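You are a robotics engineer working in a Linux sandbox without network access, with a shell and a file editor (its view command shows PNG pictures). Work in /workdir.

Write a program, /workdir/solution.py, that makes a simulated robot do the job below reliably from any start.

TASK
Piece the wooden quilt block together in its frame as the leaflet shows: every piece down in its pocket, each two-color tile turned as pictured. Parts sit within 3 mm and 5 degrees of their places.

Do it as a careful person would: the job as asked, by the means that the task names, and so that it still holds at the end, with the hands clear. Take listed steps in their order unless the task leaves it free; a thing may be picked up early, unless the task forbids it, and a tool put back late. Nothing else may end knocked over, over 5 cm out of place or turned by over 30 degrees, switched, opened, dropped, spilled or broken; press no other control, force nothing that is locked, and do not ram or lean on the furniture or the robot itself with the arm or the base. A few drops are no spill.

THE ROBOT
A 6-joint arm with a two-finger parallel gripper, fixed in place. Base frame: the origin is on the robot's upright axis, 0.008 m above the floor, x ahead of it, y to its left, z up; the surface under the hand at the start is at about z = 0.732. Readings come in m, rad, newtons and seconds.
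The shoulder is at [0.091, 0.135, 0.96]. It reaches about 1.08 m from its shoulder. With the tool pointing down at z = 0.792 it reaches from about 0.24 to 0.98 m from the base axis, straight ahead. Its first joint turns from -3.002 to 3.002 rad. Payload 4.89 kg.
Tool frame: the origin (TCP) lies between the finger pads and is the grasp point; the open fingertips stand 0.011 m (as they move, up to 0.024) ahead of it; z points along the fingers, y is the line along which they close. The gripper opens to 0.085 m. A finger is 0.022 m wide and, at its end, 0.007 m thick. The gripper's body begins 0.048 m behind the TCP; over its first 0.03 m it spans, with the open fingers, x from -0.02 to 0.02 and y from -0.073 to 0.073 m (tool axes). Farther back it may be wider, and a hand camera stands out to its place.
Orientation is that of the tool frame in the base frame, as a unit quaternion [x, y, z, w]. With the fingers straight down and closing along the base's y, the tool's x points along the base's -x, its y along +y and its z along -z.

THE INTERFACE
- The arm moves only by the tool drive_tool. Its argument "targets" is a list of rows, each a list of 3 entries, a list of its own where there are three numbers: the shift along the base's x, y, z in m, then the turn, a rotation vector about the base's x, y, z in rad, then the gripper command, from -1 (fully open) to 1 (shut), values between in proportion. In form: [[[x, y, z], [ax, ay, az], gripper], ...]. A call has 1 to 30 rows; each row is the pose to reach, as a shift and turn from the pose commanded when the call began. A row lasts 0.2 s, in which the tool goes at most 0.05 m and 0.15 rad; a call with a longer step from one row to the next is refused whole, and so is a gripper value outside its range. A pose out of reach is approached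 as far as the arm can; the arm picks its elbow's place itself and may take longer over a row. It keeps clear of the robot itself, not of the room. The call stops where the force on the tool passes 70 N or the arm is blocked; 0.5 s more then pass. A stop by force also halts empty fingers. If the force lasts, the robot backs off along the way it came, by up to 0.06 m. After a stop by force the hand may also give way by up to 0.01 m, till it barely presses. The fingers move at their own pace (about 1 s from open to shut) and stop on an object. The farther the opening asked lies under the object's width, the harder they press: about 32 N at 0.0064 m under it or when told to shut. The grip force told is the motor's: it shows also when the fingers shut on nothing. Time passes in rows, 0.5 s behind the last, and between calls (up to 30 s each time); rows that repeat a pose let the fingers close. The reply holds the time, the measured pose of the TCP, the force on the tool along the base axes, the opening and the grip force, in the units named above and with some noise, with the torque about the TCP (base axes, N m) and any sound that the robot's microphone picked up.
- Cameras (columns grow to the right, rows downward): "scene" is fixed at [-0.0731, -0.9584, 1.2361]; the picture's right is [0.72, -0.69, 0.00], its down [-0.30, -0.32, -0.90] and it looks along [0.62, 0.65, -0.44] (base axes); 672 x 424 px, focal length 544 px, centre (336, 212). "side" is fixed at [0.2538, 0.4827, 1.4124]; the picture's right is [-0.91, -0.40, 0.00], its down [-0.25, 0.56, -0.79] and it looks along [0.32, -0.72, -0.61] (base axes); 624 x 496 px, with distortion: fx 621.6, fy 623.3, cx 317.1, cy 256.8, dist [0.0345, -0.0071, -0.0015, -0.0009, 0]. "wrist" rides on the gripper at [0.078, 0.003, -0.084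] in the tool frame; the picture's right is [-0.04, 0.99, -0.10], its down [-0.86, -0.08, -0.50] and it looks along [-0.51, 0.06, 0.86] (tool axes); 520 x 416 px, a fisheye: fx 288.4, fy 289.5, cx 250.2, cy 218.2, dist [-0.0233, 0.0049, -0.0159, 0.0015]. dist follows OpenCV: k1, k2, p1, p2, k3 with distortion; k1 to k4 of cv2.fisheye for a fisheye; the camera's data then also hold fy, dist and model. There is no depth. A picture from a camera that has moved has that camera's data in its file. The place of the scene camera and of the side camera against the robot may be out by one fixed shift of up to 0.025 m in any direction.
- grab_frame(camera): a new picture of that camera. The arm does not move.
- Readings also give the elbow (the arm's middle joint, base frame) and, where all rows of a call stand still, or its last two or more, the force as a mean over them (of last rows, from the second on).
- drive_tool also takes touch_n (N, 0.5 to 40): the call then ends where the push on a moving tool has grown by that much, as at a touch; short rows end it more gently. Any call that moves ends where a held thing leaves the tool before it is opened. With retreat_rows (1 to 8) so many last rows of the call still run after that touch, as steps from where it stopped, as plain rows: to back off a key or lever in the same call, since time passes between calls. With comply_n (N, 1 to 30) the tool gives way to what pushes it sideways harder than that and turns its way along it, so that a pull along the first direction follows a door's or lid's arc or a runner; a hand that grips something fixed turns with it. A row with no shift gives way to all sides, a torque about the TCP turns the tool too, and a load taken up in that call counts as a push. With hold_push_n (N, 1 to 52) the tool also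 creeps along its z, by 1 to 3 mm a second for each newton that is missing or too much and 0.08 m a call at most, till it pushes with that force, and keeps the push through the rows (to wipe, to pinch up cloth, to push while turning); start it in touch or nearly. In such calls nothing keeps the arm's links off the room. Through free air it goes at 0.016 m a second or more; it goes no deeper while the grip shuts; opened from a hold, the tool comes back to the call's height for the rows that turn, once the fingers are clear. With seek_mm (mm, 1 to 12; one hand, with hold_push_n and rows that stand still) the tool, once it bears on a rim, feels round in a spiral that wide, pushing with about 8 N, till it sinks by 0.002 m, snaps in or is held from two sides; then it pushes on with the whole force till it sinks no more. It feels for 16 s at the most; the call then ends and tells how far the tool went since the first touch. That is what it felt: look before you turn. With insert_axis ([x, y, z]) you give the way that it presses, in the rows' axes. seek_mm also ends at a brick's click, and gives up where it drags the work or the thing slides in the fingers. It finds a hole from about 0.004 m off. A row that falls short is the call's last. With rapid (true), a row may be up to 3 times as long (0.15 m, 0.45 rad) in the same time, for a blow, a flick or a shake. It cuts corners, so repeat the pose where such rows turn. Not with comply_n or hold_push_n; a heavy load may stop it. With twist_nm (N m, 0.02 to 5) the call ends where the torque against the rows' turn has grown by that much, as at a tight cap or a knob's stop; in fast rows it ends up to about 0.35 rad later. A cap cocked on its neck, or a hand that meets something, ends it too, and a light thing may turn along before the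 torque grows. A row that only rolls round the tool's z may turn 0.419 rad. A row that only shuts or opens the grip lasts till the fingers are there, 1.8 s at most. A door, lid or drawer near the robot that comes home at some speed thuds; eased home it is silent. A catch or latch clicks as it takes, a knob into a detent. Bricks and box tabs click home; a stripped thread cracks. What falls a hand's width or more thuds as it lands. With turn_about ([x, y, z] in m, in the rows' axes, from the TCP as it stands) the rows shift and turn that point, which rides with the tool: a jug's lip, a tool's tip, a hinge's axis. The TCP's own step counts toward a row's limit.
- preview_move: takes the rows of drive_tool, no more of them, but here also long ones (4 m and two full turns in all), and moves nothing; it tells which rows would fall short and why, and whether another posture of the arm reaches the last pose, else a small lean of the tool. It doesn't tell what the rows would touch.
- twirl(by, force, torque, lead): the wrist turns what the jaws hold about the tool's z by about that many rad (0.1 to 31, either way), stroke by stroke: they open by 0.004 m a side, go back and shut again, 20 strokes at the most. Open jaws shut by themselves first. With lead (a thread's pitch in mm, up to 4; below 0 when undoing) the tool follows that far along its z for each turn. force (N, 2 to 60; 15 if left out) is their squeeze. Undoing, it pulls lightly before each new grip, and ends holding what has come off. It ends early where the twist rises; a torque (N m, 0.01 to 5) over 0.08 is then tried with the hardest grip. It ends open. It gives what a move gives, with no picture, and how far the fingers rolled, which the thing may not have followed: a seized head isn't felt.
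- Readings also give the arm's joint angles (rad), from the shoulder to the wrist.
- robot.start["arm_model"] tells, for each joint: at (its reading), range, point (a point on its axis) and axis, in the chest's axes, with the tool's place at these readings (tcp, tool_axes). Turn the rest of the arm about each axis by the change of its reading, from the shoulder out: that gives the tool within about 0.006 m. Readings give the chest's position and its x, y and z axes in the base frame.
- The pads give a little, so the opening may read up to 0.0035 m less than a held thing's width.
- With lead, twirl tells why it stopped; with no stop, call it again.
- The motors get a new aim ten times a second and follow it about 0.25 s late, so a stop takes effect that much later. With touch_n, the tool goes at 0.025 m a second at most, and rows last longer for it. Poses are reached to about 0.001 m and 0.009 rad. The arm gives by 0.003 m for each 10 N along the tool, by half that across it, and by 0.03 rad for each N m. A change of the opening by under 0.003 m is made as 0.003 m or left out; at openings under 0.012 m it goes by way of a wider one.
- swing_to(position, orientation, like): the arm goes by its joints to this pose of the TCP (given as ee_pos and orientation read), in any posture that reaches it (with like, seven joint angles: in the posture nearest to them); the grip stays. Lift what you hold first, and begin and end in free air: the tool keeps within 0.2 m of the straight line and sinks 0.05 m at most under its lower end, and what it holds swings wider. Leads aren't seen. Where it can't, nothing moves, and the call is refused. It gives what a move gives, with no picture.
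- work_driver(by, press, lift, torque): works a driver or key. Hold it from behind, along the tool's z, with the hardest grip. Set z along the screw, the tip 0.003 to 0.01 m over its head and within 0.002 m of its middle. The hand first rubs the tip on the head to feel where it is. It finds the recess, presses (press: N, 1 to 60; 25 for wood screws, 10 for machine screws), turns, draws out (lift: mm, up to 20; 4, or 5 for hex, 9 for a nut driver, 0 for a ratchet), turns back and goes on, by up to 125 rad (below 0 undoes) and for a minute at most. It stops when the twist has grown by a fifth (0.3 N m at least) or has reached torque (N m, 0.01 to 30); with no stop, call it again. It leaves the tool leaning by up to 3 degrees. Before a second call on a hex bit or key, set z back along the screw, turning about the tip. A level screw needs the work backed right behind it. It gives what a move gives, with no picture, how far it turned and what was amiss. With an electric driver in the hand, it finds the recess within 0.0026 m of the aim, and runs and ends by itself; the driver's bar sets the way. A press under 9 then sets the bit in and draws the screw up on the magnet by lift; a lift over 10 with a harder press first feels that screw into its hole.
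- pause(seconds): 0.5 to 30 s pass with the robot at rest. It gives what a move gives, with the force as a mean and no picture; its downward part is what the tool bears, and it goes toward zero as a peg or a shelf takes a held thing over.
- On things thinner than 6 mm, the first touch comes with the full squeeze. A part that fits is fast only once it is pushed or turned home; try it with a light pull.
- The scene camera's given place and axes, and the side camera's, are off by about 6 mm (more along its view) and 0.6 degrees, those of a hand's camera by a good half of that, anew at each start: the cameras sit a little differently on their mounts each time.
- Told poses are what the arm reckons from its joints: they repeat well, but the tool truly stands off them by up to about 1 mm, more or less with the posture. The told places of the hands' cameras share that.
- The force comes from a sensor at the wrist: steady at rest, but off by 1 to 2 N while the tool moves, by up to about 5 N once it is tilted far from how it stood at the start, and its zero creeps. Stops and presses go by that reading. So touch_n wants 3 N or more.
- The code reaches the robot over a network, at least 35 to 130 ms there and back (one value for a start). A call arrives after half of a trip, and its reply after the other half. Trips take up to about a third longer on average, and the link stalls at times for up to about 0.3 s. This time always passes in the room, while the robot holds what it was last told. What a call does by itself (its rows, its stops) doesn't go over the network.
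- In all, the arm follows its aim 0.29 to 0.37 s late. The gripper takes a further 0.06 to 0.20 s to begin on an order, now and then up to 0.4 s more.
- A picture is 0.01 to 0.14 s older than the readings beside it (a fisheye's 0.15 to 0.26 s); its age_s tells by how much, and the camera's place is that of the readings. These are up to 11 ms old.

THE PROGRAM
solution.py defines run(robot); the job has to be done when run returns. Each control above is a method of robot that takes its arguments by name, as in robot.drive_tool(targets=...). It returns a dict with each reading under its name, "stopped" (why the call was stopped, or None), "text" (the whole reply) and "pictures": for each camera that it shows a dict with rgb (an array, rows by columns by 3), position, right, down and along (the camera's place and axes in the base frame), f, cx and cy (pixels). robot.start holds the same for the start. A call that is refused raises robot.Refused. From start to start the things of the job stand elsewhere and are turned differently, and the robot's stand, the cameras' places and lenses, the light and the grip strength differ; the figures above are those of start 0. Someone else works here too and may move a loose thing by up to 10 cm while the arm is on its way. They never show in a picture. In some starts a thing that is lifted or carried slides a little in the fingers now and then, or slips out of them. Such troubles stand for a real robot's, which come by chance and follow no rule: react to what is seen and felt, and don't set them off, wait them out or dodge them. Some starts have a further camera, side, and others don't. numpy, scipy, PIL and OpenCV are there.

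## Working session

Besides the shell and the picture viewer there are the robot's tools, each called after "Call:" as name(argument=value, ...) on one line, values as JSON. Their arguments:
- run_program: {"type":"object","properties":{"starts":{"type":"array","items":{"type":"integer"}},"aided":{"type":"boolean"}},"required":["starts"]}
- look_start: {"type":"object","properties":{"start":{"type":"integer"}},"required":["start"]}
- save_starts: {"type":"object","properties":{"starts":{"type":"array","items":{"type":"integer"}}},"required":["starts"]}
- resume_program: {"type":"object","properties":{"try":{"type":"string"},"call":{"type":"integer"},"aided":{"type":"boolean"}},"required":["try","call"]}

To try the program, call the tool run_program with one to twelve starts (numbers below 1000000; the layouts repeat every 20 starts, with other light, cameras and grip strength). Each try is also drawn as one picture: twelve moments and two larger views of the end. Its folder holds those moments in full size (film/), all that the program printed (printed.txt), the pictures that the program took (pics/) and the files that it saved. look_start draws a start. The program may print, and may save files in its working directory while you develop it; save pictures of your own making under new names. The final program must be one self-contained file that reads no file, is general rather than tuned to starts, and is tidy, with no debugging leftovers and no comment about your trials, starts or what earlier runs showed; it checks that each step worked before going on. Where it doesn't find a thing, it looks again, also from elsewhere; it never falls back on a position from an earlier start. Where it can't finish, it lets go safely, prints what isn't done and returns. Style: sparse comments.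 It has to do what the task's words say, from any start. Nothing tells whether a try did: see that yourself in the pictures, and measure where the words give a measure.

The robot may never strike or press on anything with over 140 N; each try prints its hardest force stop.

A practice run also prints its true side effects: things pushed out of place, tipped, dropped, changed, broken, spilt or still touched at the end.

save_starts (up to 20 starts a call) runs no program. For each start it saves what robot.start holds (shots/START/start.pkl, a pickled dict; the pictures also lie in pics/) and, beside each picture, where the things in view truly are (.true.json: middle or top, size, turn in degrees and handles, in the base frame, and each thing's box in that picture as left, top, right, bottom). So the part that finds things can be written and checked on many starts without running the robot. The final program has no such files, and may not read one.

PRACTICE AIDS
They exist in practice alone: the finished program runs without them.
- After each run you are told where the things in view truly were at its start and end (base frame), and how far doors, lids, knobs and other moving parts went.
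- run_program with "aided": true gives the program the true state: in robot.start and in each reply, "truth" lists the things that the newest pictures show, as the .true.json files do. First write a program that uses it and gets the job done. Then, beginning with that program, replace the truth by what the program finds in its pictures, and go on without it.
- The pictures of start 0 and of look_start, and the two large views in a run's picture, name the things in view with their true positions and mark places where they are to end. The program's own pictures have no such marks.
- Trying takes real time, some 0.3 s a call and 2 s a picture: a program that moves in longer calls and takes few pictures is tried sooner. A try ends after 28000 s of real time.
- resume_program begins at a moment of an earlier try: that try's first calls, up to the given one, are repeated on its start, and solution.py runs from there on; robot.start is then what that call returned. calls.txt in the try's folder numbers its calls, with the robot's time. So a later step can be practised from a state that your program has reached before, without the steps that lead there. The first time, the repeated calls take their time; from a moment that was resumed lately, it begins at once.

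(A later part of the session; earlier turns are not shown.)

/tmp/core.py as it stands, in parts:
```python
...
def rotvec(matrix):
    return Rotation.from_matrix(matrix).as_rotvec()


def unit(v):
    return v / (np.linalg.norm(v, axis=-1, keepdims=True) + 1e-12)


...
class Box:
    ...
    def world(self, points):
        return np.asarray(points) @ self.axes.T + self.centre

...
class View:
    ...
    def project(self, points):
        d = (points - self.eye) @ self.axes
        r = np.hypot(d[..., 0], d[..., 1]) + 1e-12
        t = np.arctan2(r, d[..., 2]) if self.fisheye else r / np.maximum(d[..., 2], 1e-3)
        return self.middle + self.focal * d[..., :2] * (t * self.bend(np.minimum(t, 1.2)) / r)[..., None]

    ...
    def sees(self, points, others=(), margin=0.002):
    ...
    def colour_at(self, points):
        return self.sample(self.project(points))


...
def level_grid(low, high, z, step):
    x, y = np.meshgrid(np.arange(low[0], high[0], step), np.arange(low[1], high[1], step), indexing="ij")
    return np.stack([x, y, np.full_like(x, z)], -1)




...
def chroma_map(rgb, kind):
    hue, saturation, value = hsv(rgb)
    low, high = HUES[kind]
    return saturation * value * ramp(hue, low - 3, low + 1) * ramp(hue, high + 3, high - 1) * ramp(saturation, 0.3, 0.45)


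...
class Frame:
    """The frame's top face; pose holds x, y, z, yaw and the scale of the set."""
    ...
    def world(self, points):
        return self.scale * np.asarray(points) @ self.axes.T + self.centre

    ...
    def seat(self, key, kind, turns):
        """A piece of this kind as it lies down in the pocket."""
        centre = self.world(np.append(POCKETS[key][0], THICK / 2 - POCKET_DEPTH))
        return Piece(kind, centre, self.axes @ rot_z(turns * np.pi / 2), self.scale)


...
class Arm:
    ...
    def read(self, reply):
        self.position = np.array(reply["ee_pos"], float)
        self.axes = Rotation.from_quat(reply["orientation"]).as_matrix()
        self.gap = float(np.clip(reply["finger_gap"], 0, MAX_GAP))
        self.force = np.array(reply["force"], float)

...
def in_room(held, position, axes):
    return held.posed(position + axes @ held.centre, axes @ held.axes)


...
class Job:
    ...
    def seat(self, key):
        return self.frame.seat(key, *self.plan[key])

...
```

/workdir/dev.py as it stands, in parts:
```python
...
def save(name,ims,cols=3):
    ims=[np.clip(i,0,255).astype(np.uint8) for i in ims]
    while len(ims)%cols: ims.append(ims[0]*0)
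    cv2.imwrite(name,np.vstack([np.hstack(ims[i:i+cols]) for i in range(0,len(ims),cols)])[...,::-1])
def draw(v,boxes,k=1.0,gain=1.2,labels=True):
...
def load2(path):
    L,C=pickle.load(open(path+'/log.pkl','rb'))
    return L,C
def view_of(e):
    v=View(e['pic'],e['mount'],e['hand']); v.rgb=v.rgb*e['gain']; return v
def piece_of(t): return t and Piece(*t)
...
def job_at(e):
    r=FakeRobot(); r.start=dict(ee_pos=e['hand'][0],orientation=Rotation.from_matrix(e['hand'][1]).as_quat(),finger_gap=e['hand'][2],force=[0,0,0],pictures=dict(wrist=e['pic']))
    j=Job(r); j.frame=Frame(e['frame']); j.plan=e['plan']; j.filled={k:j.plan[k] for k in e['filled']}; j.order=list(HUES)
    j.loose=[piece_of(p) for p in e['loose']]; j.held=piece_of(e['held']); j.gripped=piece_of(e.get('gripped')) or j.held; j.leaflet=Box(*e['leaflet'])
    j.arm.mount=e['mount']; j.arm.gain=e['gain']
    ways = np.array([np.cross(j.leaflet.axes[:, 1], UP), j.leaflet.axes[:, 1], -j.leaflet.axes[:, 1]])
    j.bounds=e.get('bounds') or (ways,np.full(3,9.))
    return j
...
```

Call:
run_program(starts=[1,7,11,13,14,15,17,18], aided=true)

```text
start 1: the program ran to its end; ended at 763 s after 392 calls; force stops 0; side effects: none; picture: runs/008_start1/film.png
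truly, at the start (base frame, m): quilt frame middle [0.588, -0.167, 0.751], turned -93.0 degrees; yellow middle tile middle [0.583, 0.0, 0.751], turned -58.0 degrees; red and cream tile middle [0.696, 0.083, 0.751], turned -150.0 degrees; green and cream tile middle [0.735, 0.212, 0.751], turned -130.0 degrees; blue border strip middle [0.491, -0.441, 0.751], turned 98.0 degrees; orange corner block middle [0.498, -0.31, 0.751], turned 85.0 degrees; red and cream tile middle [0.627, 0.066, 0.751], turned -11.0 degrees; green and cream tile middle [0.427, 0.088, 0.751], turned 138.0 degrees; blue border strip middle [0.559, -0.493, 0.751], turned 117.0 degrees; orange corner block middle [0.428, -0.406, 0.751], turned -101.0 degrees; red and cream tile middle [0.56, 0.214, 0.751], turned -39.0 degrees; green and cream tile middle [0.687, -0.005, 0.751], turned -174.0 degrees; blue border strip middle [0.61, -0.45, 0.751], turned 91.0 degrees; orange corner block middle [0.609, -0.329, 0.751], turned -78.0 degrees; red and cream tile middle [0.421, -0.136, 0.751], turned -122.0 degrees; green and cream tile middle [0.506, 0.096, 0.751], turned -156.0 degrees
truly, at the end (base frame, m): quilt frame middle [0.588, -0.167, 0.751], turned -93.0 degrees; yellow middle tile middle [0.588, -0.168, 0.762], turned -93.0 degrees; red and cream tile middle [0.584, -0.223, 0.762], turned 177.0 degrees; green and cream tile middle [0.529, -0.221, 0.762], turned 177.0 degrees; blue border strip middle [0.688, -0.173, 0.762], turned -93.0 degrees; orange corner block middle [0.482, -0.262, 0.762], turned 87.0 degrees; red and cream tile middle [0.591, -0.112, 0.762], turned -3.0 degrees; green and cream tile middle [0.534, -0.109, 0.762], turned 87.0 degrees; blue border strip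 middle [0.582, -0.268, 0.762], turned 177.0 degrees; orange corner block middle [0.693, -0.073, 0.762], turned -93.0 degrees; red and cream tile middle [0.643, -0.17, 0.762], turned -93.0 degrees; green and cream tile middle [0.64, -0.226, 0.762], turned -93.0 degrees; blue border strip middle [0.487, -0.162, 0.762], turned -93.0 degrees; orange corner block middle [0.492, -0.062, 0.762], turned -93.0 degrees; red and cream tile middle [0.532, -0.165, 0.762], turned 87.0 degrees; green and cream tile middle [0.646, -0.115, 0.762], turned -3.0 degrees
The quilt block is complete.

start 7: the program ran to its end; ended at 776 s after 404 calls; force stops 0; side effects: none; picture: runs/008_start7/film.png
truly, at the start (base frame, m): quilt frame middle [0.63, -0.193, 0.758], turned -93.0 degrees; yellow middle tile middle [0.642, 0.213, 0.751], turned -9.0 degrees; green and cream tile middle [0.559, 0.111, 0.758], turned 138.0 degrees; red and cream tile middle [0.492, 0.151, 0.758], turned -125.0 degrees; blue border strip middle [0.533, -0.441, 0.758], turned 99.0 degrees; orange corner block middle [0.463, -0.286, 0.758], turned 100.0 degrees; green and cream tile middle [0.675, 0.126, 0.758], turned -179.0 degrees; red and cream tile middle [0.64, 0.001, 0.758], turned 123.0 degrees; blue border strip middle [0.582, -0.453, 0.758], turned 102.0 degrees; orange corner block middle [0.477, -0.382, 0.758], turned -70.0 degrees; green and cream tile middle [0.796, 0.187, 0.755], turned -114.0 degrees; red and cream tile middle [0.531, 0.22, 0.755], turned 137.0 degrees; blue border strip middle [0.664, -0.429, 0.758], turned 86.0 degrees; orange corner block middle [0.48, -0.434, 0.758], turned 46.0 degrees; green and cream tile middle [0.482, -0.04,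 0.758], turned -14.0 degrees; red and cream tile middle [0.481, 0.031, 0.758], turned 142.0 degrees
truly, at the end (base frame, m): quilt frame middle [0.63, -0.194, 0.758], turned -93.0 degrees; yellow middle tile middle [0.631, -0.193, 0.77], turned -93.0 degrees; green and cream tile middle [0.626, -0.251, 0.77], turned 177.0 degrees; red and cream tile middle [0.691, -0.139, 0.77], turned -3.0 degrees; blue border strip middle [0.733, -0.2, 0.77], turned -93.0 degrees; orange corner block middle [0.532, -0.084, 0.77], turned 87.0 degrees; green and cream tile middle [0.687, -0.197, 0.77], turned -93.0 degrees; red and cream tile middle [0.568, -0.248, 0.77], turned 177.0 degrees; blue border strip middle [0.526, -0.188, 0.77], turned -93.0 degrees; orange corner block middle [0.727, -0.303, 0.77], turned -93.0 degrees; green and cream tile middle [0.572, -0.19, 0.77], turned 87.0 degrees; red and cream tile middle [0.575, -0.133, 0.77], turned 87.0 degrees; blue border strip middle [0.636, -0.09, 0.77], turned -3.0 degrees; orange corner block middle [0.52, -0.291, 0.77], turned 87.0 degrees; green and cream tile middle [0.633, -0.136, 0.77], turned -3.0 degrees; red and cream tile middle [0.684, -0.255, 0.77], turned -93.0 degrees
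Trying again: the green tile looks different from close by
The quilt block is complete.

start 11: the program ran to its end; ended at 772 s after 398 calls; force stops 0; side effects: none; picture: runs/008_start11/film.png
truly, at the start (base frame, m): quilt frame middle [0.56, -0.152, 0.762], turned -79.0 degrees; yellow middle tile middle [0.529, 0.014, 0.762], turned 157.0 degrees; green and cream tile middle [0.494, 0.207, 0.762], turned -117.0 degrees; red and cream tile middle [0.401, 0.194, 0.762], turned -174.0 degrees; blue border strip middle [0.495, -0.418, 0.762], turned 96.0 degrees; orange corner block middle [0.43, -0.349, 0.762], turned -71.0 degrees; green and cream tile middle [0.632, 0.079, 0.762], turned -77.0 degrees; red and cream tile middle [0.498, 0.08, 0.762], turned -115.0 degrees; blue border strip middle [0.554, -0.419, 0.762], turned 84.0 degrees; orange corner block middle [0.454, -0.38, 0.762], turned 10.0 degrees; green and cream tile middle [0.72, 0.174, 0.76], turned -38.0 degrees; red and cream tile middle [0.594, 0.158, 0.762], turned 148.0 degrees; blue border strip middle [0.617, -0.412, 0.762], turned 74.0 degrees; orange corner block middle [0.621, -0.316, 0.762], turned -143.0 degrees; green and cream tile middle [0.419, 0.082, 0.762], turned -92.0 degrees; red and cream tile middle [0.398, -0.057, 0.762], turned -118.0 degrees
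truly, at the end (base frame, m): quilt frame middle [0.559, -0.152, 0.762], turned -78.0 degrees; yellow middle tile middle [0.56, -0.152, 0.774], turned -168.0 degrees; green and cream tile middle [0.57, -0.206, 0.774], turned -168.0 degrees; red and cream tile middle [0.516, -0.217, 0.774], turned -168.0 degrees; blue border strip middle [0.657, -0.132, 0.774], turned 102.0 degrees; orange corner block middle [0.677, -0.229, 0.774], turned -78.0 degrees; green and cream tile middle [0.548, -0.098, 0.774], turned 12.0 degrees; red and cream tile middle [0.603, -0.087, 0.774], turned 12.0 degrees; blue border strip middle [0.579, -0.249, 0.774], turned -168.0 degrees; orange corner block middle [0.442, -0.075, 0.774], turned 12.0 degrees; green and cream tile middle [0.506, -0.163, 0.774], turned 102.0 degrees; red and cream tile middle [0.494, -0.109, 0.774], turned 102.0 degrees; blue border strip middle [0.462, -0.172, 0.774], turned 102.0 degrees; orange corner block middle [0.637, -0.035, 0.774], turned -168.0 degrees; green and cream tile middle [0.613, -0.14, 0.774], turned -78.0 degrees; red and cream tile middle [0.625, -0.195, 0.774], turned -78.0 degrees
Trying again: the corner block looks different from close by
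The quilt block is complete.

start 13: the program ran to its end; ended at 769 s after 388 calls; force stops 0; side effects: none; picture: runs/008_start13/film.png
truly, at the start (base frame, m): quilt frame middle [0.658, -0.221, 0.759], turned -96.0 degrees; yellow middle tile middle [0.655, 0.035, 0.759], turned -100.0 degrees; green and cream tile middle [0.535, 0.094, 0.759], turned -173.0 degrees; red and cream tile middle [0.561, 0.031, 0.759], turned -165.0 degrees; blue border strip middle [0.635, -0.476, 0.759], turned 99.0 degrees; orange corner block middle [0.544, -0.392, 0.759], turned 68.0 degrees; green and cream tile middle [0.721, 0.035, 0.759], turned 136.0 degrees; red and cream tile middle [0.741, 0.158, 0.759], turned 96.0 degrees; blue border strip middle [0.684, -0.483, 0.759], turned 94.0 degrees; orange corner block middle [0.547, -0.451, 0.759], turned -147.0 degrees; green and cream tile middle [0.774, 0.09, 0.759], turned -143.0 degrees; red and cream tile middle [0.503, -0.033, 0.759], turned 151.0 degrees; blue border strip middle [0.728, -0.48, 0.759], turned 92.0 degrees; orange corner block middle [0.538, -0.52, 0.759], turned -119.0 degrees; green and cream tile middle [0.657, -0.038, 0.759], turned 13.0 degrees; red and cream tile middle [0.649, 0.167, 0.759], turned -53.0 degrees
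truly, at the end (base frame, m): quilt frame middle [0.657, -0.221, 0.759], turned -96.0 degrees; yellow middle tile middle [0.657, -0.221, 0.771], turned -96.0 degrees; green and cream tile middle [0.713, -0.227, 0.771], turned -96.0 degrees; red and cream tile middle [0.707, -0.283, 0.771], turned -96.0 degrees; blue border strip middle [0.758, -0.232, 0.771], turned -96.0 degrees; orange corner block middle [0.567, -0.109, 0.771], turned 84.0 degrees; green and cream tile middle [0.601, -0.215, 0.771], turned 84.0 degrees; red and cream tile middle [0.607, -0.159, 0.771], turned 84.0 degrees; blue border strip middle [0.669, -0.121, 0.771], turned 174.0 degrees; orange corner block middle [0.545, -0.31, 0.771], turned 174.0 degrees; green and cream tile middle [0.651, -0.276, 0.771], turned 174.0 degrees; red and cream tile middle [0.72, -0.171, 0.771], turned -6.0 degrees; blue border strip middle [0.646, -0.322, 0.771], turned 174.0 degrees; orange corner block middle [0.769, -0.131, 0.771], turned -96.0 degrees; green and cream tile middle [0.663, -0.165, 0.771], turned -6.0 degrees; red and cream tile middle [0.595, -0.271, 0.771], turned 174.0 degrees
The quilt block is complete.

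start 14: the program ran to its end; ended at 753 s after 403 calls; force stops 0; side effects: none; picture: runs/008_start14/film.png
truly, at the start (base frame, m): quilt frame middle [0.669, -0.061, 0.753], turned -84.0 degrees; yellow middle tile middle [0.66, 0.1, 0.753], turned 178.0 degrees; green and cream tile middle [0.652, 0.288, 0.753], turned 172.0 degrees; red and cream tile middle [0.538, 0.303, 0.753], turned 178.0 degrees; blue border strip middle [0.633, -0.359, 0.753], turned -73.0 degrees; orange corner block middle [0.568, -0.286, 0.753], turned -53.0 degrees; green and cream tile middle [0.461, 0.271, 0.753], turned -87.0 degrees; red and cream tile middle [0.601, 0.194, 0.753], turned -16.0 degrees; blue border strip middle [0.679, -0.384, 0.753], turned 108.0 degrees; orange corner block middle [0.535, -0.329, 0.753], turned 17.0 degrees; green and cream tile middle [0.754, 0.221, 0.753], turned 147.0 degrees; red and cream tile middle [0.74, 0.321, 0.753], turned -73.0 degrees; blue border strip middle [0.738, -0.342, 0.753], turned 88.0 degrees; orange corner block middle [0.597, -0.225, 0.753], turned -109.0 degrees; green and cream tile middle [0.495, -0.051, 0.753], turned -138.0 degrees; red and cream tile middle [0.498, 0.184, 0.753], turned -172.0 degrees
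truly, at the end (base frame, m): quilt frame middle [0.668, -0.062, 0.753], turned -84.0 degrees; yellow middle tile middle [0.668, -0.061, 0.765], turned -174.0 degrees; green and cream tile middle [0.613, -0.067, 0.765], turned 96.0 degrees; red and cream tile middle [0.606, -0.011, 0.765], turned 96.0 degrees; blue border strip middle [0.768, -0.051, 0.765], turned -84.0 degrees; orange corner block middle [0.779, -0.152, 0.765], turned -84.0 degrees; green and cream tile middle [0.724, -0.057, 0.765], turned -84.0 degrees; red and cream tile middle [0.718, 0.0, 0.765], turned 6.0 degrees; blue border strip middle [0.679, -0.162, 0.765], turned -174.0 degrees; orange corner block middle [0.578, -0.172, 0.765], turned 5.0 degrees; green and cream tile middle [0.673, -0.117, 0.765], turned -174.0 degrees; red and cream tile middle [0.729, -0.113, 0.765], turned -84.0 degrees; blue border strip middle [0.658, 0.038, 0.765], turned 6.0 degrees; orange corner block middle [0.759, 0.049, 0.765], turned -83.0 degrees; green and cream tile middle [0.663, -0.006, 0.765], turned 6.0 degrees; red and cream tile middle [0.618, -0.123, 0.765], turned -174.0 degrees
Trying again: the piece slipped out of the fingers
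Trying again: the piece slipped out of the fingers
The quilt block is complete.

start 15: the program ran to its end; ended at 819 s after 433 calls; force stops 0; side effects: none; picture: runs/008_start15/film.png
truly, at the start (base frame, m): quilt frame middle [0.674, -0.18, 0.757], turned -91.0 degrees; yellow middle tile middle [0.502, -0.062, 0.757], turned -60.0 degrees; red and cream tile middle [0.586, 0.071, 0.757], turned 113.0 degrees; green and cream tile middle [0.466, 0.178, 0.757], turned -121.0 degrees; blue border strip middle [0.617, -0.452, 0.757], turned 106.0 degrees; orange corner block middle [0.597, -0.336, 0.757], turned 101.0 degrees; red and cream tile middle [0.666, -0.013, 0.757], turned 47.0 degrees; green and cream tile middle [0.629, 0.141, 0.757], turned -124.0 degrees; blue border strip middle [0.675, -0.445, 0.757], turned 99.0 degrees; orange corner block middle [0.56, -0.44, 0.757], turned 44.0 degrees; red and cream tile middle [0.741, 0.199, 0.756], turned -78.0 degrees; green and cream tile middle [0.815, 0.112, 0.75], turned 163.0 degrees; blue border strip middle [0.712, -0.443, 0.757], turned 97.0 degrees; orange corner block middle [0.574, -0.499, 0.757], turned 111.0 degrees; red and cream tile middle [0.478, 0.096, 0.757], turned 135.0 degrees; green and cream tile middle [0.651, 0.219, 0.75], turned 60.0 degrees
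truly, at the end (base frame, m): quilt frame middle [0.673, -0.18, 0.757], turned -91.0 degrees; yellow middle tile middle [0.672, -0.179, 0.768], turned 0.0 degrees; red and cream tile middle [0.62, -0.179, 0.768], turned 90.0 degrees; green and cream tile middle [0.618, -0.233, 0.768], turned 179.0 degrees; blue border strip middle [0.674, -0.083, 0.768], turned 179.0 degrees; orange corner block middle [0.577, -0.083, 0.768], turned 89.0 degrees; red and cream tile middle [0.674, -0.126, 0.768], turned -1.0 degrees; green and cream tile middle [0.619, -0.125, 0.768], turned 90.0 degrees; blue border strip middle [0.672, -0.276, 0.768], turned 179.0 degrees; orange corner block middle [0.575, -0.275, 0.768], turned -1.0 degrees; red and cream tile middle [0.726, -0.181, 0.768], turned -90.0 degrees; green and cream tile middle [0.726, -0.234, 0.768], turned -91.0 degrees; blue border strip middle [0.577, -0.179, 0.768], turned -91.0 degrees; orange corner block middle [0.771, -0.084, 0.768], turned 89.0 degrees; red and cream tile middle [0.672, -0.233, 0.768], turned 180.0 degrees; green and cream tile middle [0.727, -0.126, 0.768], turned 0.0 degrees
Trying again: the yellow tile looks different from close by
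Trying again: the frame is not where it was
The quilt block is complete.

start 17: the program ran to its end; ended at 721 s after 376 calls; force stops 0; side effects: none; picture: runs/008_start17/film.png
truly, at the start (base frame, m): quilt frame middle [0.657, -0.165, 0.762], turned -85.0 degrees; yellow middle tile middle [0.509, -0.008, 0.762], turned -139.0 degrees; green and cream tile middle [0.608, 0.071, 0.762], turned 33.0 degrees; red and cream tile middle [0.736, 0.102, 0.762], turned -39.0 degrees; blue border strip middle [0.617, -0.43, 0.762], turned 95.0 degrees; orange corner block middle [0.607, -0.322, 0.762], turned 177.0 degrees; green and cream tile middle [0.456, 0.148, 0.762], turned 128.0 degrees; red and cream tile middle [0.461, 0.07, 0.762], turned -29.0 degrees; blue border strip middle [0.655, -0.418, 0.762], turned 97.0 degrees; orange corner block middle [0.546, -0.403, 0.762], turned 7.0 degrees; green and cream tile middle [0.613, 0.0, 0.762], turned -34.0 degrees; red and cream tile middle [0.533, 0.235, 0.758], turned 41.0 degrees; blue border strip middle [0.7, -0.395, 0.762], turned 103.0 degrees; orange corner block middle [0.51, -0.441, 0.762], turned -174.0 degrees; green and cream tile middle [0.671, 0.268, 0.754], turned 89.0 degrees; red and cream tile middle [0.54, 0.11, 0.762], turned 98.0 degrees
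truly, at the end (base frame, m): quilt frame middle [0.657, -0.165, 0.762], turned -85.0 degrees; yellow middle tile middle [0.656, -0.164, 0.773], turned -175.0 degrees; green and cream tile middle [0.6, -0.17, 0.773], turned 95.0 degrees; red and cream tile middle [0.719, -0.217, 0.773], turned -85.0 degrees; blue border strip middle [0.554, -0.174, 0.773], turned 95.0 degrees; orange corner block middle [0.563, -0.276, 0.773], turned -174.0 degrees; green and cream tile middle [0.662, -0.222, 0.773], turned -175.0 degrees; red and cream tile middle [0.604, -0.227, 0.773], turned -175.0 degrees; blue border strip middle [0.647, -0.063, 0.773], turned -175.0 degrees; orange corner block middle [0.75, -0.054, 0.773], turned 5.0 degrees; green and cream tile middle [0.713, -0.159, 0.773], turned -85.0 degrees; red and cream tile middle [0.709, -0.103, 0.773], turned 5.0 degrees; blue border strip middle [0.759, -0.156, 0.773], turned 95.0 degrees; orange corner block middle [0.768, -0.258, 0.773], turned -175.0 degrees; green and cream tile middle [0.652, -0.108, 0.773], turned 5.0 degrees; red and cream tile middle [0.595, -0.113, 0.773], turned 95.0 degrees
The quilt block is complete.

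start 18: the program ran to its end; ended at 768 s after 397 calls; force stops 0; side effects: none; picture: runs/008_start18/film.png
truly, at the start (base frame, m): quilt frame middle [0.628, -0.087, 0.749], turned -83.0 degrees; yellow middle tile middle [0.597, 0.268, 0.749], turned 146.0 degrees; green and cream tile middle [0.651, 0.175, 0.749], turned -13.0 degrees; red and cream tile middle [0.543, 0.221, 0.749], turned -111.0 degrees; blue border strip middle [0.558, -0.349, 0.749], turned 83.0 degrees; orange corner block middle [0.473, -0.214, 0.749], turned 25.0 degrees; green and cream tile middle [0.451, 0.222, 0.749], turned 93.0 degrees; red and cream tile middle [0.568, 0.086, 0.749], turned 30.0 degrees; blue border strip middle [0.6, -0.353, 0.749], turned 88.0 degrees; orange corner block middle [0.472, -0.305, 0.749], turned -48.0 degrees; green and cream tile middle [0.766, 0.176, 0.746], turned -111.0 degrees; red and cream tile middle [0.47, 0.146, 0.749], turned -80.0 degrees; blue border strip middle [0.662, -0.346, 0.749], turned 83.0 degrees; orange corner block middle [0.522, -0.291, 0.749], turned 173.0 degrees; green and cream tile middle [0.684, 0.243, 0.749], turned 110.0 degrees; red and cream tile middle [0.497, 0.334, 0.741], turned 153.0 degrees
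truly, at the end (base frame, m): quilt frame middle [0.627, -0.087, 0.749], turned -83.0 degrees; yellow middle tile middle [0.628, -0.087, 0.761], turned -173.0 degrees; green and cream tile middle [0.619, -0.031, 0.761], turned 7.0 degrees; red and cream tile middle [0.676, -0.022, 0.761], turned 8.0 degrees; blue border strip middle [0.641, -0.188, 0.761], turned -173.0 degrees; orange corner block middle [0.539, -0.201, 0.761], turned 8.0 degrees; green and cream tile middle [0.635, -0.142, 0.761], turned -173.0 degrees; red and cream tile middle [0.579, -0.15, 0.761], turned -173.0 degrees; blue border strip middle [0.526, -0.1, 0.761], turned 97.0 degrees; orange corner block middle [0.715, 0.027, 0.761], turned 7.0 degrees; green and cream tile middle [0.683, -0.079, 0.761], turned -83.0 degrees; red and cream tile middle [0.691, -0.135, 0.761], turned -82.0 degrees; blue border strip middle [0.614, 0.015, 0.761], turned -173.0 degrees; orange corner block middle [0.512, 0.001, 0.761], turned -172.0 degrees; green and cream tile middle [0.571, -0.094, 0.761], turned 97.0 degrees; red and cream tile middle [0.563, -0.038, 0.761], turned 98.0 degrees
Trying again: the corner block looks different from close by
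The quilt block is complete.
```

```bash
cd /workdir && cat > stat.sh <<'EOF'
# usage: stat.sh NNN
for d in runs/$1_start*; do
python - $d <<'PY'
import sys,re,numpy as np
d=sys.argv[1]; T=open(d+'/notes.txt').read()
p=[float(x) for x in re.findall(r'press \(.*?\) \w+ (\S+)',T)]
e=[float(x.split()[2]) for x in re.findall(r'insert .*? end \[(.*?)\]',T)]
m=re.findall(r'insert (\S+) (\w+) (\w+) (\w+)',T)
h=[(float(a.split()[2]),float(q)) for a,q in re.findall(r'held \[(.*?)\] \S+ \S+ (\S+)',T)]
print(d[5:],'press %.1f..%.1f'%(min(p),max(p)),'end %.1f..%.1f'%(min(e),max(e)),'retries',sum(x[0]!='1.30' for x in m),'s1',sum(x[1]=='True' for x in m),'s2',sum(x[2]=='True' for x in m),'notouch',sum(x[3]=='False' for x in m),'sunk>2:',sum(z>2 for z,q in h),'minq',min(q for z,q in h),re.findall(r'inspect (.*)',T)[-1])
PY
done
EOF
sh stat.sh 008; for s in 7 11 14 15 18; do echo == $s; grep -v "seated\|stop: stopped in row .*force" runs/008_start$s/notes.txt | grep -B3 -A1 TROUBLE | cut -c1-150; done
```

```text
008_start1 press 0.2..0.7 end -0.5..2.1 retries 1 s1 1 s2 0 notouch 0 sunk>2: 5 minq 0.83 17 yyy yyy yyy yyy yyy yyy yyy yyy yyy y?? y?? ?yy ?yy y?y yyy ?yy ?yy
008_start11 press 0.4..1.3 end 0.1..2.0 retries 0 s1 0 s2 0 notouch 0 sunk>2: 0 minq 0.64 17 yyy yyy yyy yyy yyy yyy yyy yyy yyy y?? y?? ?yy ?yy y?? yyy ?yy ?yy
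008_start13 press 0.7..0.9 end -0.3..1.4 retries 0 s1 0 s2 0 notouch 0 sunk>2: 4 minq 0.67 17 yyy yyy yyy yyy yyy yyy yyy yyy yyy y?? y?? ?yy yyy y?y yyy ?yy yyy
008_start14 press 0.1..0.5 end -6.8..2.1 retries 0 s1 0 s2 0 notouch 0 sunk>2: 3 minq 0.67 17 yyy yyy yyy yyy yyy yyy yyy yyy yyy yy? yy? ?yy ?yy yy? yyy yyy ?yy
008_start15 press -0.2..0.2 end -0.1..6.2 retries 2 s1 0 s2 0 notouch 0 sunk>2: 0 minq 0.83 17 yyy yyy yyy yyy yyy yyy yyy yyy yyy yyy yyy yyy ?yy yyy yyy yyy ?yy
008_start17 press 0.3..0.7 end -0.5..1.7 retries 0 s1 0 s2 0 notouch 1 sunk>2: 0 minq 0.78 17 yyy yyy yyy yyy yyy yyy yyy yyy yyy y?? y?? ?yy ?yy y?? yyy ?yy ?yy
008_start18 press -0.5..-0.1 end -0.1..1.6 retries 0 s1 0 s2 0 notouch 1 sunk>2: 0 minq 0.83 17 yyy yyy yyy yyy yyy yyy yyy yyy yyy yyy yyy ?yy ?yy yyy yyy ?yy ?yy
008_start7 press 0.5..0.9 end -3.7..1.8 retries 0 s1 0 s2 0 notouch 0 sunk>2: 7 minq 0.74 17 yyy yyy yyy yyy yyy yyy yyy yyy yyy yy? y?y ?yy ?yy yyy yyy ?yy ?yy
== 7
 131 c68 v23 pick green [0.676 0.126 0.759] [-0.55  -0.161 -0.004] 0.96
 135 c71 v24   gauge -0.89 0.59 0.00 0.00
 135 c71 v24   exact z 0.00 tilt 0.00 0.00 yaw 1.39 swing 0.00 risk 0.00 cost 0.01
 135 c71 v24 TROUBLE the green tile looks different from close by
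 144 c77 v26 refind 0.95 [ 0.63  -0.194  0.767 -0.057  1.001]
== 11
 253 c127 v37 pick orange [ 0.486 -0.093  0.79 ] [ -3.85  13.47 -17.29] 0.74
 260 c130 v38   gauge -11.92 20.02 0.27 0.20
 260 c130 v38   exact z 13.01 tilt 20.02 0.27 yaw -79.30 swing 0.17 risk 1.60 cost 1.93
 260 c130 v38 TROUBLE the corner block looks different from close by
 269 c136 v40 refind 0.96 [ 0.559 -0.152  0.771  0.203  0.955]
== 14
 578 c298 v80   gap 19.60 19.46 off [ 0.655 -0.108  0.211] [-0.7 -0.2 -0.2]
 578 c298 v80 place (2, -2) 0 0.00 5.77
 580 c299 v80     stop: stopped in row 9: the held thing left the tool; the commanded pose is now the measured one [] [-0.8, 0.0, -0.6]
 580 c299 v80 TROUBLE the piece slipped out of the fingers
 587 c305 v82 refind 0.96 [ 0.668 -0.062  0.762  0.102  0.973]
--
 646 c340 v93   held [-0.022  0.    -0.358] 0.00 1.00 1.00
 646 c340 v93   frame [ 0.241 -0.896 -0.828] 0.93
 648 c341 v93     stop: stopped in row 7: the held thing left the tool; the commanded pose is now the measured one [] [-0.8, -0.2, -0.4]
 648 c341 v93 TROUBLE the piece slipped out of the fingers
 655 c347 v95 refind 0.96 [ 0.668 -0.061  0.762  0.101  0.973]
== 15
  51 c26 v12 pick yellow [ 0.501 -0.063  0.755] [0.82 1.71 0.04] 0.92
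  56 c29 v13   gauge -1.29 1.24 0.00 0.00
  56 c29 v13   exact z 0.00 tilt 0.00 0.00 yaw 29.91 swing -0.00 risk 0.00 cost 0.03
  56 c29 v13 TROUBLE the yellow tile looks different from close by
  64 c35 v15 refind 0.99 [ 0.673 -0.179  0.765 -0.013  0.93 ]
--
  91 c54 v23 place (0, 0) 1 0.00 -0.74
  95 c56 v24   held [-0.029  0.047 -0.759] 0.00 1.00 1.00
  95 c56 v24   frame [-0.08 -0.76  9.17] 0.60
  95 c56 v24 TROUBLE the frame is not where it was
  99 c59 v25   frame [-0.095 -0.032  0.856] 1.00
== 18
 288 c148 v42 pick orange [ 0.471 -0.304  0.748] [ 0.764 -0.058 -0.495] 1.00
 292 c151 v43   gauge 5.70 1.63 0.00 0.00
 292 c151 v43   exact z -5.70 tilt 0.00 0.00 yaw 41.70 swing -0.00 risk 0.00 cost 0.03
 292 c151 v43 TROUBLE the corner block looks different from close by
 300 c157 v45 refind 0.97 [ 0.627 -0.086  0.759  0.126  0.981]
```

View /workdir/runs/008_start15/film.png

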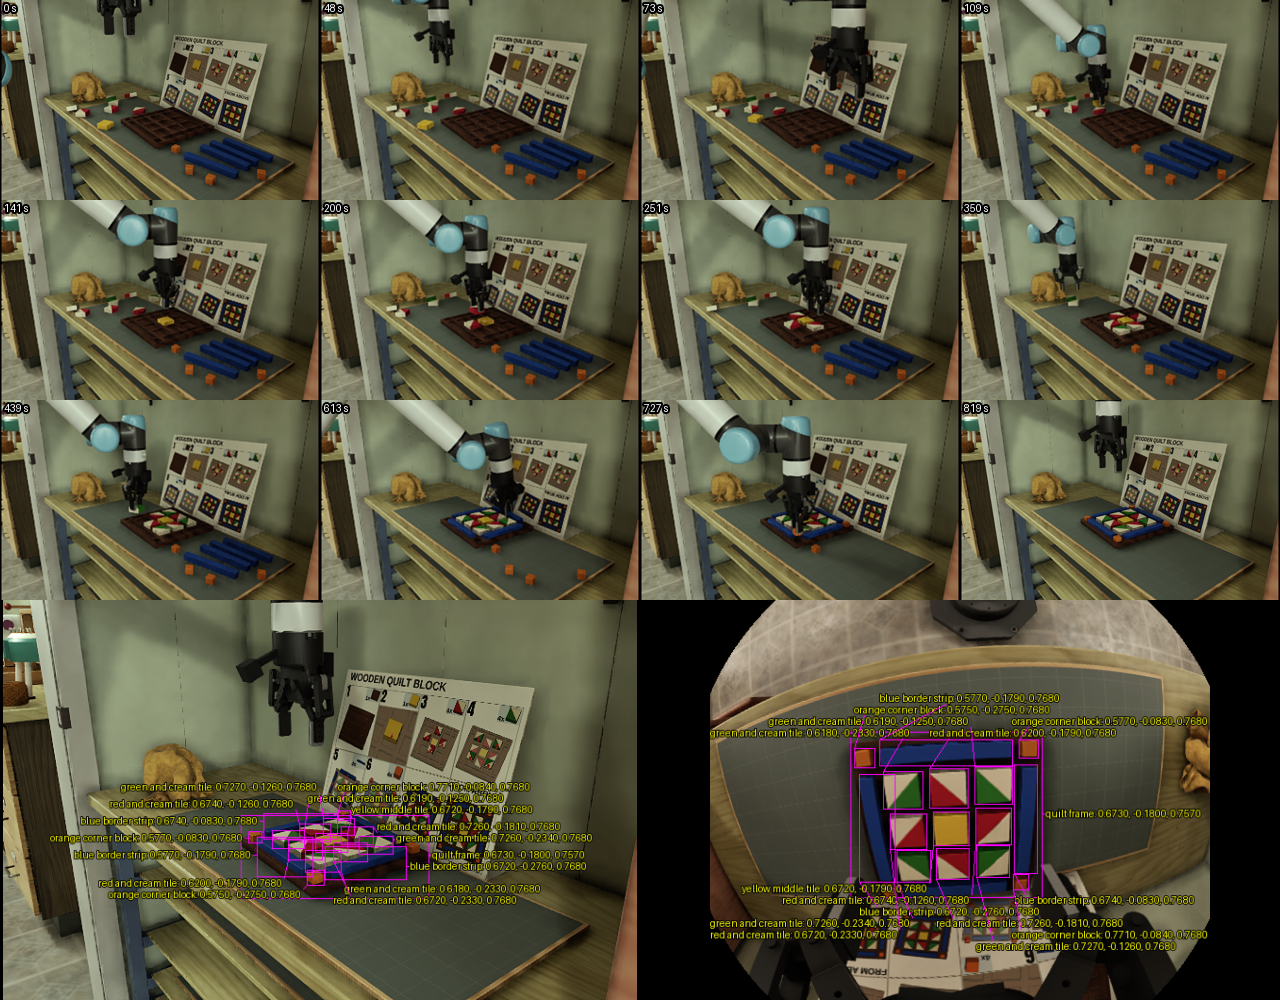

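```bash
cd /workdir && f() { grep -v "seated\|stop: stopped in row .*force" runs/008_start$1/notes.txt; }; f 15 | grep -B10 "insert 1.80" | cut -c1-150; echo; f 14 | grep -B6 "end .* -6.[0-9]*\]" | cut -c1-150; f 7 | grep -B5 "end .* -3.[0-9]* *\] .*\] " | cut -c1-150;  f 1 | grep -B8 "insert 1.80" | cut -c1-150; grep "loose\|survey" runs/008_start11/notes.txt
cat > t16.py <<'EOF'
from dev import *
ims=[]
L,C=load2('runs/008_start11')
for i in (10,37,38):
    v=view_of(L[i]); ims.append(draw(v,[piece_of(p) for p in L[i+(i==10)]['loose']]))
L,C=load2('runs/008_start15')
for i in (24,):
    v=view_of(L[i]); ims.append(draw(v,[]))
ims.append(cv2.resize(draw(view_of(L[8]),[])[::-1,::-1][60:330,90:428],(520,416)))
ims.append(draw(view_of(L[-3]),[])[::-1,::-1])
save('/tmp/a.png',ims,3)
EOF
python t16.py
```

```text
 718 c377 v102   exact z -0.00 tilt 0.00 1.00 yaw 43.39 swing 0.00 risk 0.00 cost 0.10
 724 c379 v102   gap 18.50 18.59 off [-0.19   0.614 -0.207] [-0.5  0.5  0.4]
 724 c379 v102 place (-2, -2) 0 0.00 -0.74
 727 c381 v103   held [-0.012  0.     0.207] 0.00 1.00 1.00
 727 c381 v103   frame [0.664 0.671 0.138] 0.99
 730 c383 v104   held [-0.012  0.     0.095] 0.00 1.00 1.00
 730 c383 v104   frame [0.4  1.21 3.34] 1.00
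 738 c386 v104   insert 1.30 False False True dip -2.47 end [ 0.46 -0.62  6.12] [-2.8  0.2  4.6] [ 0.3 -0.7  0.4]
 741 c390 v106   held [-0.014  0.    -0.223] 0.00 1.00 1.00
 741 c390 v106   frame [ 0.172 -0.522  1.485] 1.00
 750 c393 v106   insert 1.80 False False True dip -3.43 end [ 0.15 -0.15  6.24] [-3.6  0.1  1.8] [ 0.  -0.6  0.1]

 497 c258 v70   gap 19.20 19.46 off [-0.081  0.011  0.208] [-0.5 -0.1 -0.2]
 497 c258 v70 place (-2, 0) 1 0.00 -84.25
 502 c260 v71   held [-0.025  0.03   0.102] -0.00 0.93 0.93
 502 c260 v71   frame [-0.155  0.464 -0.618] 0.97
 504 c262 v72   held [ 0.1  -0.09  7.27] -0.00 0.67 0.67
 504 c262 v72   frame [ 0.43  -0.097  0.692] 0.96
 514 c265 v72   insert 1.30 False False True dip -2.53 end [ 0.   -0.42 -6.85] [-0.7 -0.5 -0.4] [-0.2 -0.5  0.5]
 582 c302 v84 place (2, 0) 3 4.00 86.84
 589 c305 v85   held [0.16 0.14 2.15] -0.00 0.74 0.74
 589 c305 v85   frame [-0.44 -0.48 -5.12] 0.94
 592 c307 v86   held [0.19 0.16 4.06] 0.00 1.00 1.00
 592 c307 v86   frame [0.29  0.159 0.186] 0.94
 600 c310 v86   insert 1.30 False False True dip -2.53 end [ 0.22  0.01 -3.71] [-0.4 -0.5 -1.3] [-0.4 -0.1 -0.4]
 599 c304 v80 place (2, -2) 1 0.00 -2.77
 603 c306 v81   held [-0.016 -0.05   1.023] 0.00 1.00 1.00
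 603 c306 v81   frame [-0.37 -0.17 -2.65] 0.96
 606 c308 v82   held [-0.025  0.     0.515] -0.00 1.00 1.00
 606 c308 v82   frame [0.27 0.48 1.65] 0.98
 614 c311 v82   insert 1.30 False False True dip -2.47 end [-0.23 -0.12  2.12] [-0.3 -0.9  0. ] [ 0.  -1.1  0.6]
 618 c315 v84   held [-0.013  0.075  1.125] 0.00 1.00 1.00
 618 c315 v84   frame [-0.1   -0.06  -0.563] 0.99
 626 c318 v84   insert 1.80 True False True dip -2.44 end [-0.181 -0.229  1.405] [-0.4 -0.6 -0.1] [-0.1 -0.8  0.1]
  41 c20 v9 survey (-0.05, -0.24, 0.18) [1, 4, 4, 0, 1]
  45 c22 v10 survey (-0.05, 0.0, 0.2) [0, 2, 2, 0, 1]
  50 c24 v11 survey (-0.05, 0.22, 0.18) [0, 0, 0, 0, 0]
  50 c24 v11 loose r1.00 r1.00 r1.00 r0.77 g1.00 g1.00 g0.97 g0.87 y1.00 b1.00 b1.00 b1.00 b0.92 o1.00 o1.00 o0.90 o0.80
 282 c144 v44 survey (-0.05, -0.24, 0.18) [0, 0, 0, 0, 1]
 285 c146 v45 survey (-0.05, 0.0, 0.2) [0, 0, 0, 0, 0]
 285 c146 v45 loose r0.98 r0.96 r0.95 r0.90 b1.00 b1.00 b0.92 b0.90 o1.00 o1.00 o1.00 o0.79
```

View /tmp/a.png

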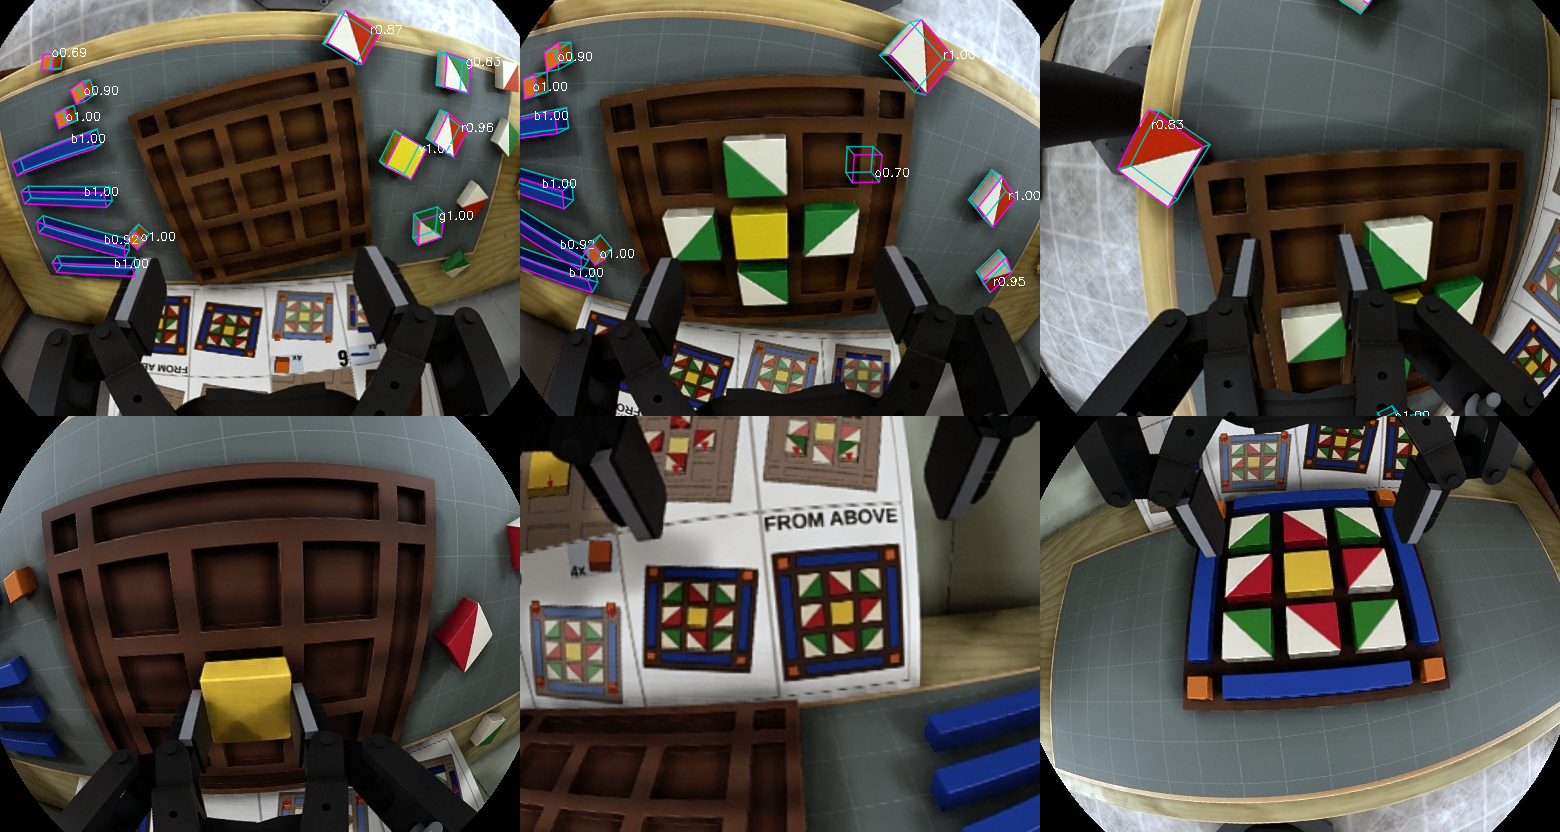

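```bash
cd /workdir && cat > t17.py <<'EOF'
from dev import *
import glob
for run in sorted(glob.glob('runs/00[78]_start*')):
    L,C=load2(run)
    e=L[10]; j=job_at(e); v=view_of(e)
    pts=j.frame.world(level_grid((-.12,-.12),(.12,.12),0,.004)); ch=chroma_map(v.colour_at(pts),'orange')[v.sees(pts)]
    cub=[]
    for i in range(9,len(L)):
        v=view_of(L[i])
        for t in L[i]['truth']:
            if 'orange' in t['name']:
                p=np.array(t['centre'])+[0,0,.009]
                if v.sees(p) and unit(v.eye-p)[2]>.7 and not L[i]['held']: cub.append(chroma_map(v.colour_at(p[None]),'orange')[0])
    cam=np.array([(np.array(e['pic']['position'])-e['hand'][0])@e['hand'][1] for e in L]); cam-=np.median(cam,0)
    fr=np.array([L[i+1]['frame'][[0,1,3]] for i in range(13,len(L)-1) if L[i]['held']])
    print(run[5:],'frame',np.percentile(ch,[50,80,95,100]).round(),'cubes',np.percentile(cub,[2,10,50]).round(),'cam moved',(1000*np.percentile(np.linalg.norm(cam,axis=1),[50,90,100])).round(2),'age %.2f'%np.mean([e['pic']['age_s'] for e in L]),'frame sd',(1000*fr.std(0)).round(2))
L,C=load2('runs/008_start15')
for i in (23,24,25,103,104,105,106,107,108,109):
    e=L[i]; j=job_at(e); j.frame=Frame(L[i+1]['frame'])
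    cam=np.array([(np.array(e['pic']['position'])-e['hand'][0])@e['hand'][1] for e in L]); cam-=np.median(cam,0)
    if j.held:
        h=in_room(j.held,*j.arm.pose); t=min(e['truth'],key=lambda t:np.linalg.norm(t['centre']-h.centre))
        print(i,1000*cam[i],'held',h.centre,'true',t['centre'],t['yaw'],t['tilt'],'seat',j.seat((-2,-2)).centre,e['truth'][0]['centre'])
EOF
python t17.py
```

```text
007_start10 frame [24. 34. 41. 47.] cubes [ 99. 104. 131.] cam moved [0.26 0.42 0.57] age 0.17 frame sd [0.38 0.46 1.4 ]
007_start2 frame [17. 24. 29. 34.] cubes [ 88.  96. 108.] cam moved [0.26 0.42 0.55] age 0.23 frame sd [0.35 0.43 1.72]
007_start4 frame [21. 32. 38. 43.] cubes [125. 129. 146.] cam moved [0.27 0.4  0.63] age 0.19 frame sd [0.4  0.42 2.24]
007_start6 frame [21. 29. 36. 41.] cubes [101. 104. 112.] cam moved [0.26 0.39 0.54] age 0.24 frame sd [0.38 0.27 1.77]
007_start8 frame [25. 36. 44. 50.] cubes [108. 118. 135.] cam moved [0.26 0.4  0.57] age 0.19 frame sd [0.36 0.48 1.46]
007_start9 frame [21. 29. 35. 40.] cubes [103. 109. 115.] cam moved [0.26 0.41 0.68] age 0.17 frame sd [0.34 0.47 1.29]
008_start1 frame [22. 31. 37. 42.] cubes [113. 118. 131.] cam moved [0.26 0.43 0.59] age 0.23 frame sd [0.27 0.35 1.21]
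008_start11 frame [31. 42. 50. 56.] cubes [132. 138. 152.] cam moved [0.27 0.47 0.58] age 0.20 frame sd [0.37 0.4  2.68]
008_start13 frame [25. 33. 39. 44.] cubes [ 88. 101. 114.] cam moved [0.24 0.41 0.56] age 0.20 frame sd [0.5  0.45 0.99]
008_start14 frame [21. 29. 34. 39.] cubes [ 95. 104. 113.] cam moved [0.27 0.44 0.59] age 0.24 frame sd [0.38 0.55 2.2 ]
008_start15 frame [14. 28. 36. 40.] cubes [ 98. 111. 128.] cam moved [0.26 0.43 0.62] age 0.22 frame sd [0.48 0.54 1.93]
008_start17 frame [19. 28. 33. 39.] cubes [ 80.  91. 102.] cam moved [0.24 0.4  0.63] age 0.24 frame sd [0.38 0.5  1.21]
008_start18 frame [21. 30. 36. 43.] cubes [106. 114. 125.] cam moved [0.26 0.46 0.61] age 0.22 frame sd [0.3  0.35 2.3 ]
008_start7 frame [26. 37. 44. 51.] cubes [132. 137. 153.] cam moved [0.28 0.43 0.57] age 0.21 frame sd [0.37 0.41 1.96]
24 [ 0.1433 -0.2254 -0.3475] held [ 0.6728 -0.1791  0.7841] true [0.674, -0.179, 0.785] -1.0 0 seat [ 0.5747 -0.2747  0.767 ] [0.674, -0.18, 0.757]
25 [0.1003 0.1386 0.1156] held [ 0.6726 -0.1792  0.8038] true [0.674, -0.179, 0.804] -1.0 0 seat [ 0.5747 -0.2749  0.767 ] [0.674, -0.18, 0.757]
103 [-0.1215 -0.0833 -0.0222] held [ 0.5738 -0.2749  0.7935] true [0.574, -0.275, 0.794] -1.0 0 seat [ 0.5741 -0.2744  0.7671] [0.672, -0.18, 0.757]
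104 [-0.139   0.2009 -0.0658] held [ 0.5751 -0.2753  0.782 ] true [0.576, -0.275, 0.783] -1.0 17 seat [ 0.5749 -0.2735  0.7671] [0.672, -0.18, 0.757]
105 [-0.1153 -0.1197  0.2933] held [ 0.5753 -0.2741  0.7733] true [0.576, -0.274, 0.774] -1.0 0 seat [ 0.5749 -0.2735  0.7671] [0.673, -0.18, 0.757]
106 [-0.3288 -0.0043 -0.0754] held [ 0.5751 -0.2726  0.7838] true [0.575, -0.273, 0.785] -1.0 17 seat [ 0.5752 -0.2741  0.7671] [0.673, -0.18, 0.757]
107 [0.1258 0.0534 0.1147] held [ 0.5753 -0.2744  0.7734] true [0.576, -0.275, 0.774] -1.0 0 seat [ 0.5752 -0.2741  0.7671] [0.673, -0.18, 0.757]
108 [ 0.0456 -0.234   0.4126] held [ 0.5753 -0.2739  0.7828] true [0.575, -0.274, 0.783] -1.0 17 seat [ 0.5749 -0.2741  0.7671] [0.673, -0.18, 0.757]
```

```bash
cd /workdir && cat > t18.py <<'EOF'
from dev import *
L,C=load2('runs/008_start15')
for n,k,o in C:
    if 382<=n<=400: print(n,len(k['targets']),k.get('touch_n'),(1000*np.array(k['targets'][-1][0])).round(1),o['ee_pos'],o['force'],o['ft_torque'],(o['stopped'] or '')[:18])
print([o['text'] for n,k,o in C if n==393][0])
ims=[]
for i in (104,105,107):
    v=view_of(L[i]); j=job_at(L[i]); p=in_room(j.held,*j.arm.pose); k=4
    c=np.int32(v.project(p.centre)*k); ims.append(draw(v,[],k,1.8)[c[1]-200:c[1]+200,c[0]-200:c[0]+200])
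save('/tmp/a.png',ims,3)
# noise of told camera axes against the hand's reading
for run in ('008_start15','008_start1'):
    L,C=load2('runs/'+run)
    R=[e['hand'][1].T@view_of(e).told_axes for e in L]; r=np.array([rotvec(R[0].T@x) for x in R]); print(1000*r.std(0), L[50]['pic']['right'],L[50]['pic']['position'])
EOF
python t18.py
```

```text
382 7 6 [  6.8  -5.4 -12.3] [0.5801, -0.2802, 0.8045] [-0.4, 0.1, -0.3] [-0.04, -0.06, -0.01] 
384 8 4 [-0.9  2.6 -7.8] [0.58, -0.2774, 0.7968] [-0.5, 0.0, 0.0] [-0.03, -0.1, -0.02] 
385 16 10 [-3.9  3.7 -2. ] [0.5756, -0.2741, 0.7966] [-2.8, 0.2, 4.6] [-0.04, 0.06, -0.02] 
386 6 5 [-0.6  0.6 -6.9] [0.5756, -0.2741, 0.7967] [0.3, -0.7, 0.4] [-0.01, 0.03, 0.0] stopped in row 4: 
388 6 None [-0.5  0.5 10.6] [0.5752, -0.2727, 0.8065] [-0.3, 0.2, -0.2] [-0.02, -0.05, -0.01] 
389 6 6 [ 5.6 -5.6 -1. ] [0.5801, -0.2775, 0.8062] [-0.8, -0.4, -0.1] [0.02, -0.11, -0.05] 
391 8 4 [-1.6  1.3 -8.9] [0.5793, -0.2771, 0.7969] [-0.4, 0.0, -0.3] [-0.03, -0.06, -0.02] 
392 17 10 [-2.7  2.5 -2. ] [0.5757, -0.2748, 0.7966] [-3.6, 0.1, 1.8] [-0.02, 0.07, -0.02] 
393 7 5 [-1.1  1.1 -5.9] [0.5756, -0.2743, 0.7965] [0.0, -0.6, 0.1] [-0.06, -0.02, 0.01] stopped in row 4: 
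395 6 None [-1.   1.  11.5] [0.5745, -0.2727, 0.8075] [0.1, -0.2, 0.2] [0.03, 0.02, -0.01] 
396 6 6 [ 6.1 -6.4 -3.3] [0.5802, -0.2788, 0.8049] [-0.3, 0.3, -0.1] [-0.07, -0.06, 0.0] 
398 8 4 [-2.1  1.9 -8.7] [0.5779, -0.2773, 0.7964] [0.1, 0.0, 1.4] [0.03, -0.03, 0.0] 
399 18 10 [-1.7  1.4 -1.9] [0.5762, -0.2755, 0.794] [-3.0, -0.3, -0.5] [-0.03, 0.11, 0.03] 
400 7 5 [-1.6  1.6 -5.6] [0.5748, -0.2748, 0.791] [0.2, -1.1, 0.6] [-0.01, -0.01, 0.01] stopped in row 7: 
clock: 749.5
ee_pos: [0.5756, -0.2743, 0.7965]
orientation: [0.004, 1.0, -0.003, -0.002]
force: [0.0, -0.6, 0.1]
ft_torque: [-0.06, -0.02, 0.01]
finger_gap: 0.0185
gripper_force: 35.7
joint angles: [-0.717, 0.51, 0.0, 1.904, 2.416, 1.578, -0.71]
elbow: [0.221, -0.131, 1.3312]
joints allow a turn about the tool's z of: [3.665, -2.269]
chest position: [0.0, 0.0001, 0.9601]
chest axes: [[1.0, 0.0, 0.0], [0.0, 1.0, 0.0], [0.0, 0.0, 1.0]]
stopped in row 4: the force on the tool changed by as much as was asked; the commanded pose now lies on the row's line, as far along as the tool got
[1.2451 1.0744 0.7715] [-0.9966  0.0519  0.0646] [ 0.7212 -0.2815  0.9059]
[1.1066 1.1273 0.8912] [ 0.0994  0.9945 -0.0344] [ 0.456  -0.1066  0.8938]
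```

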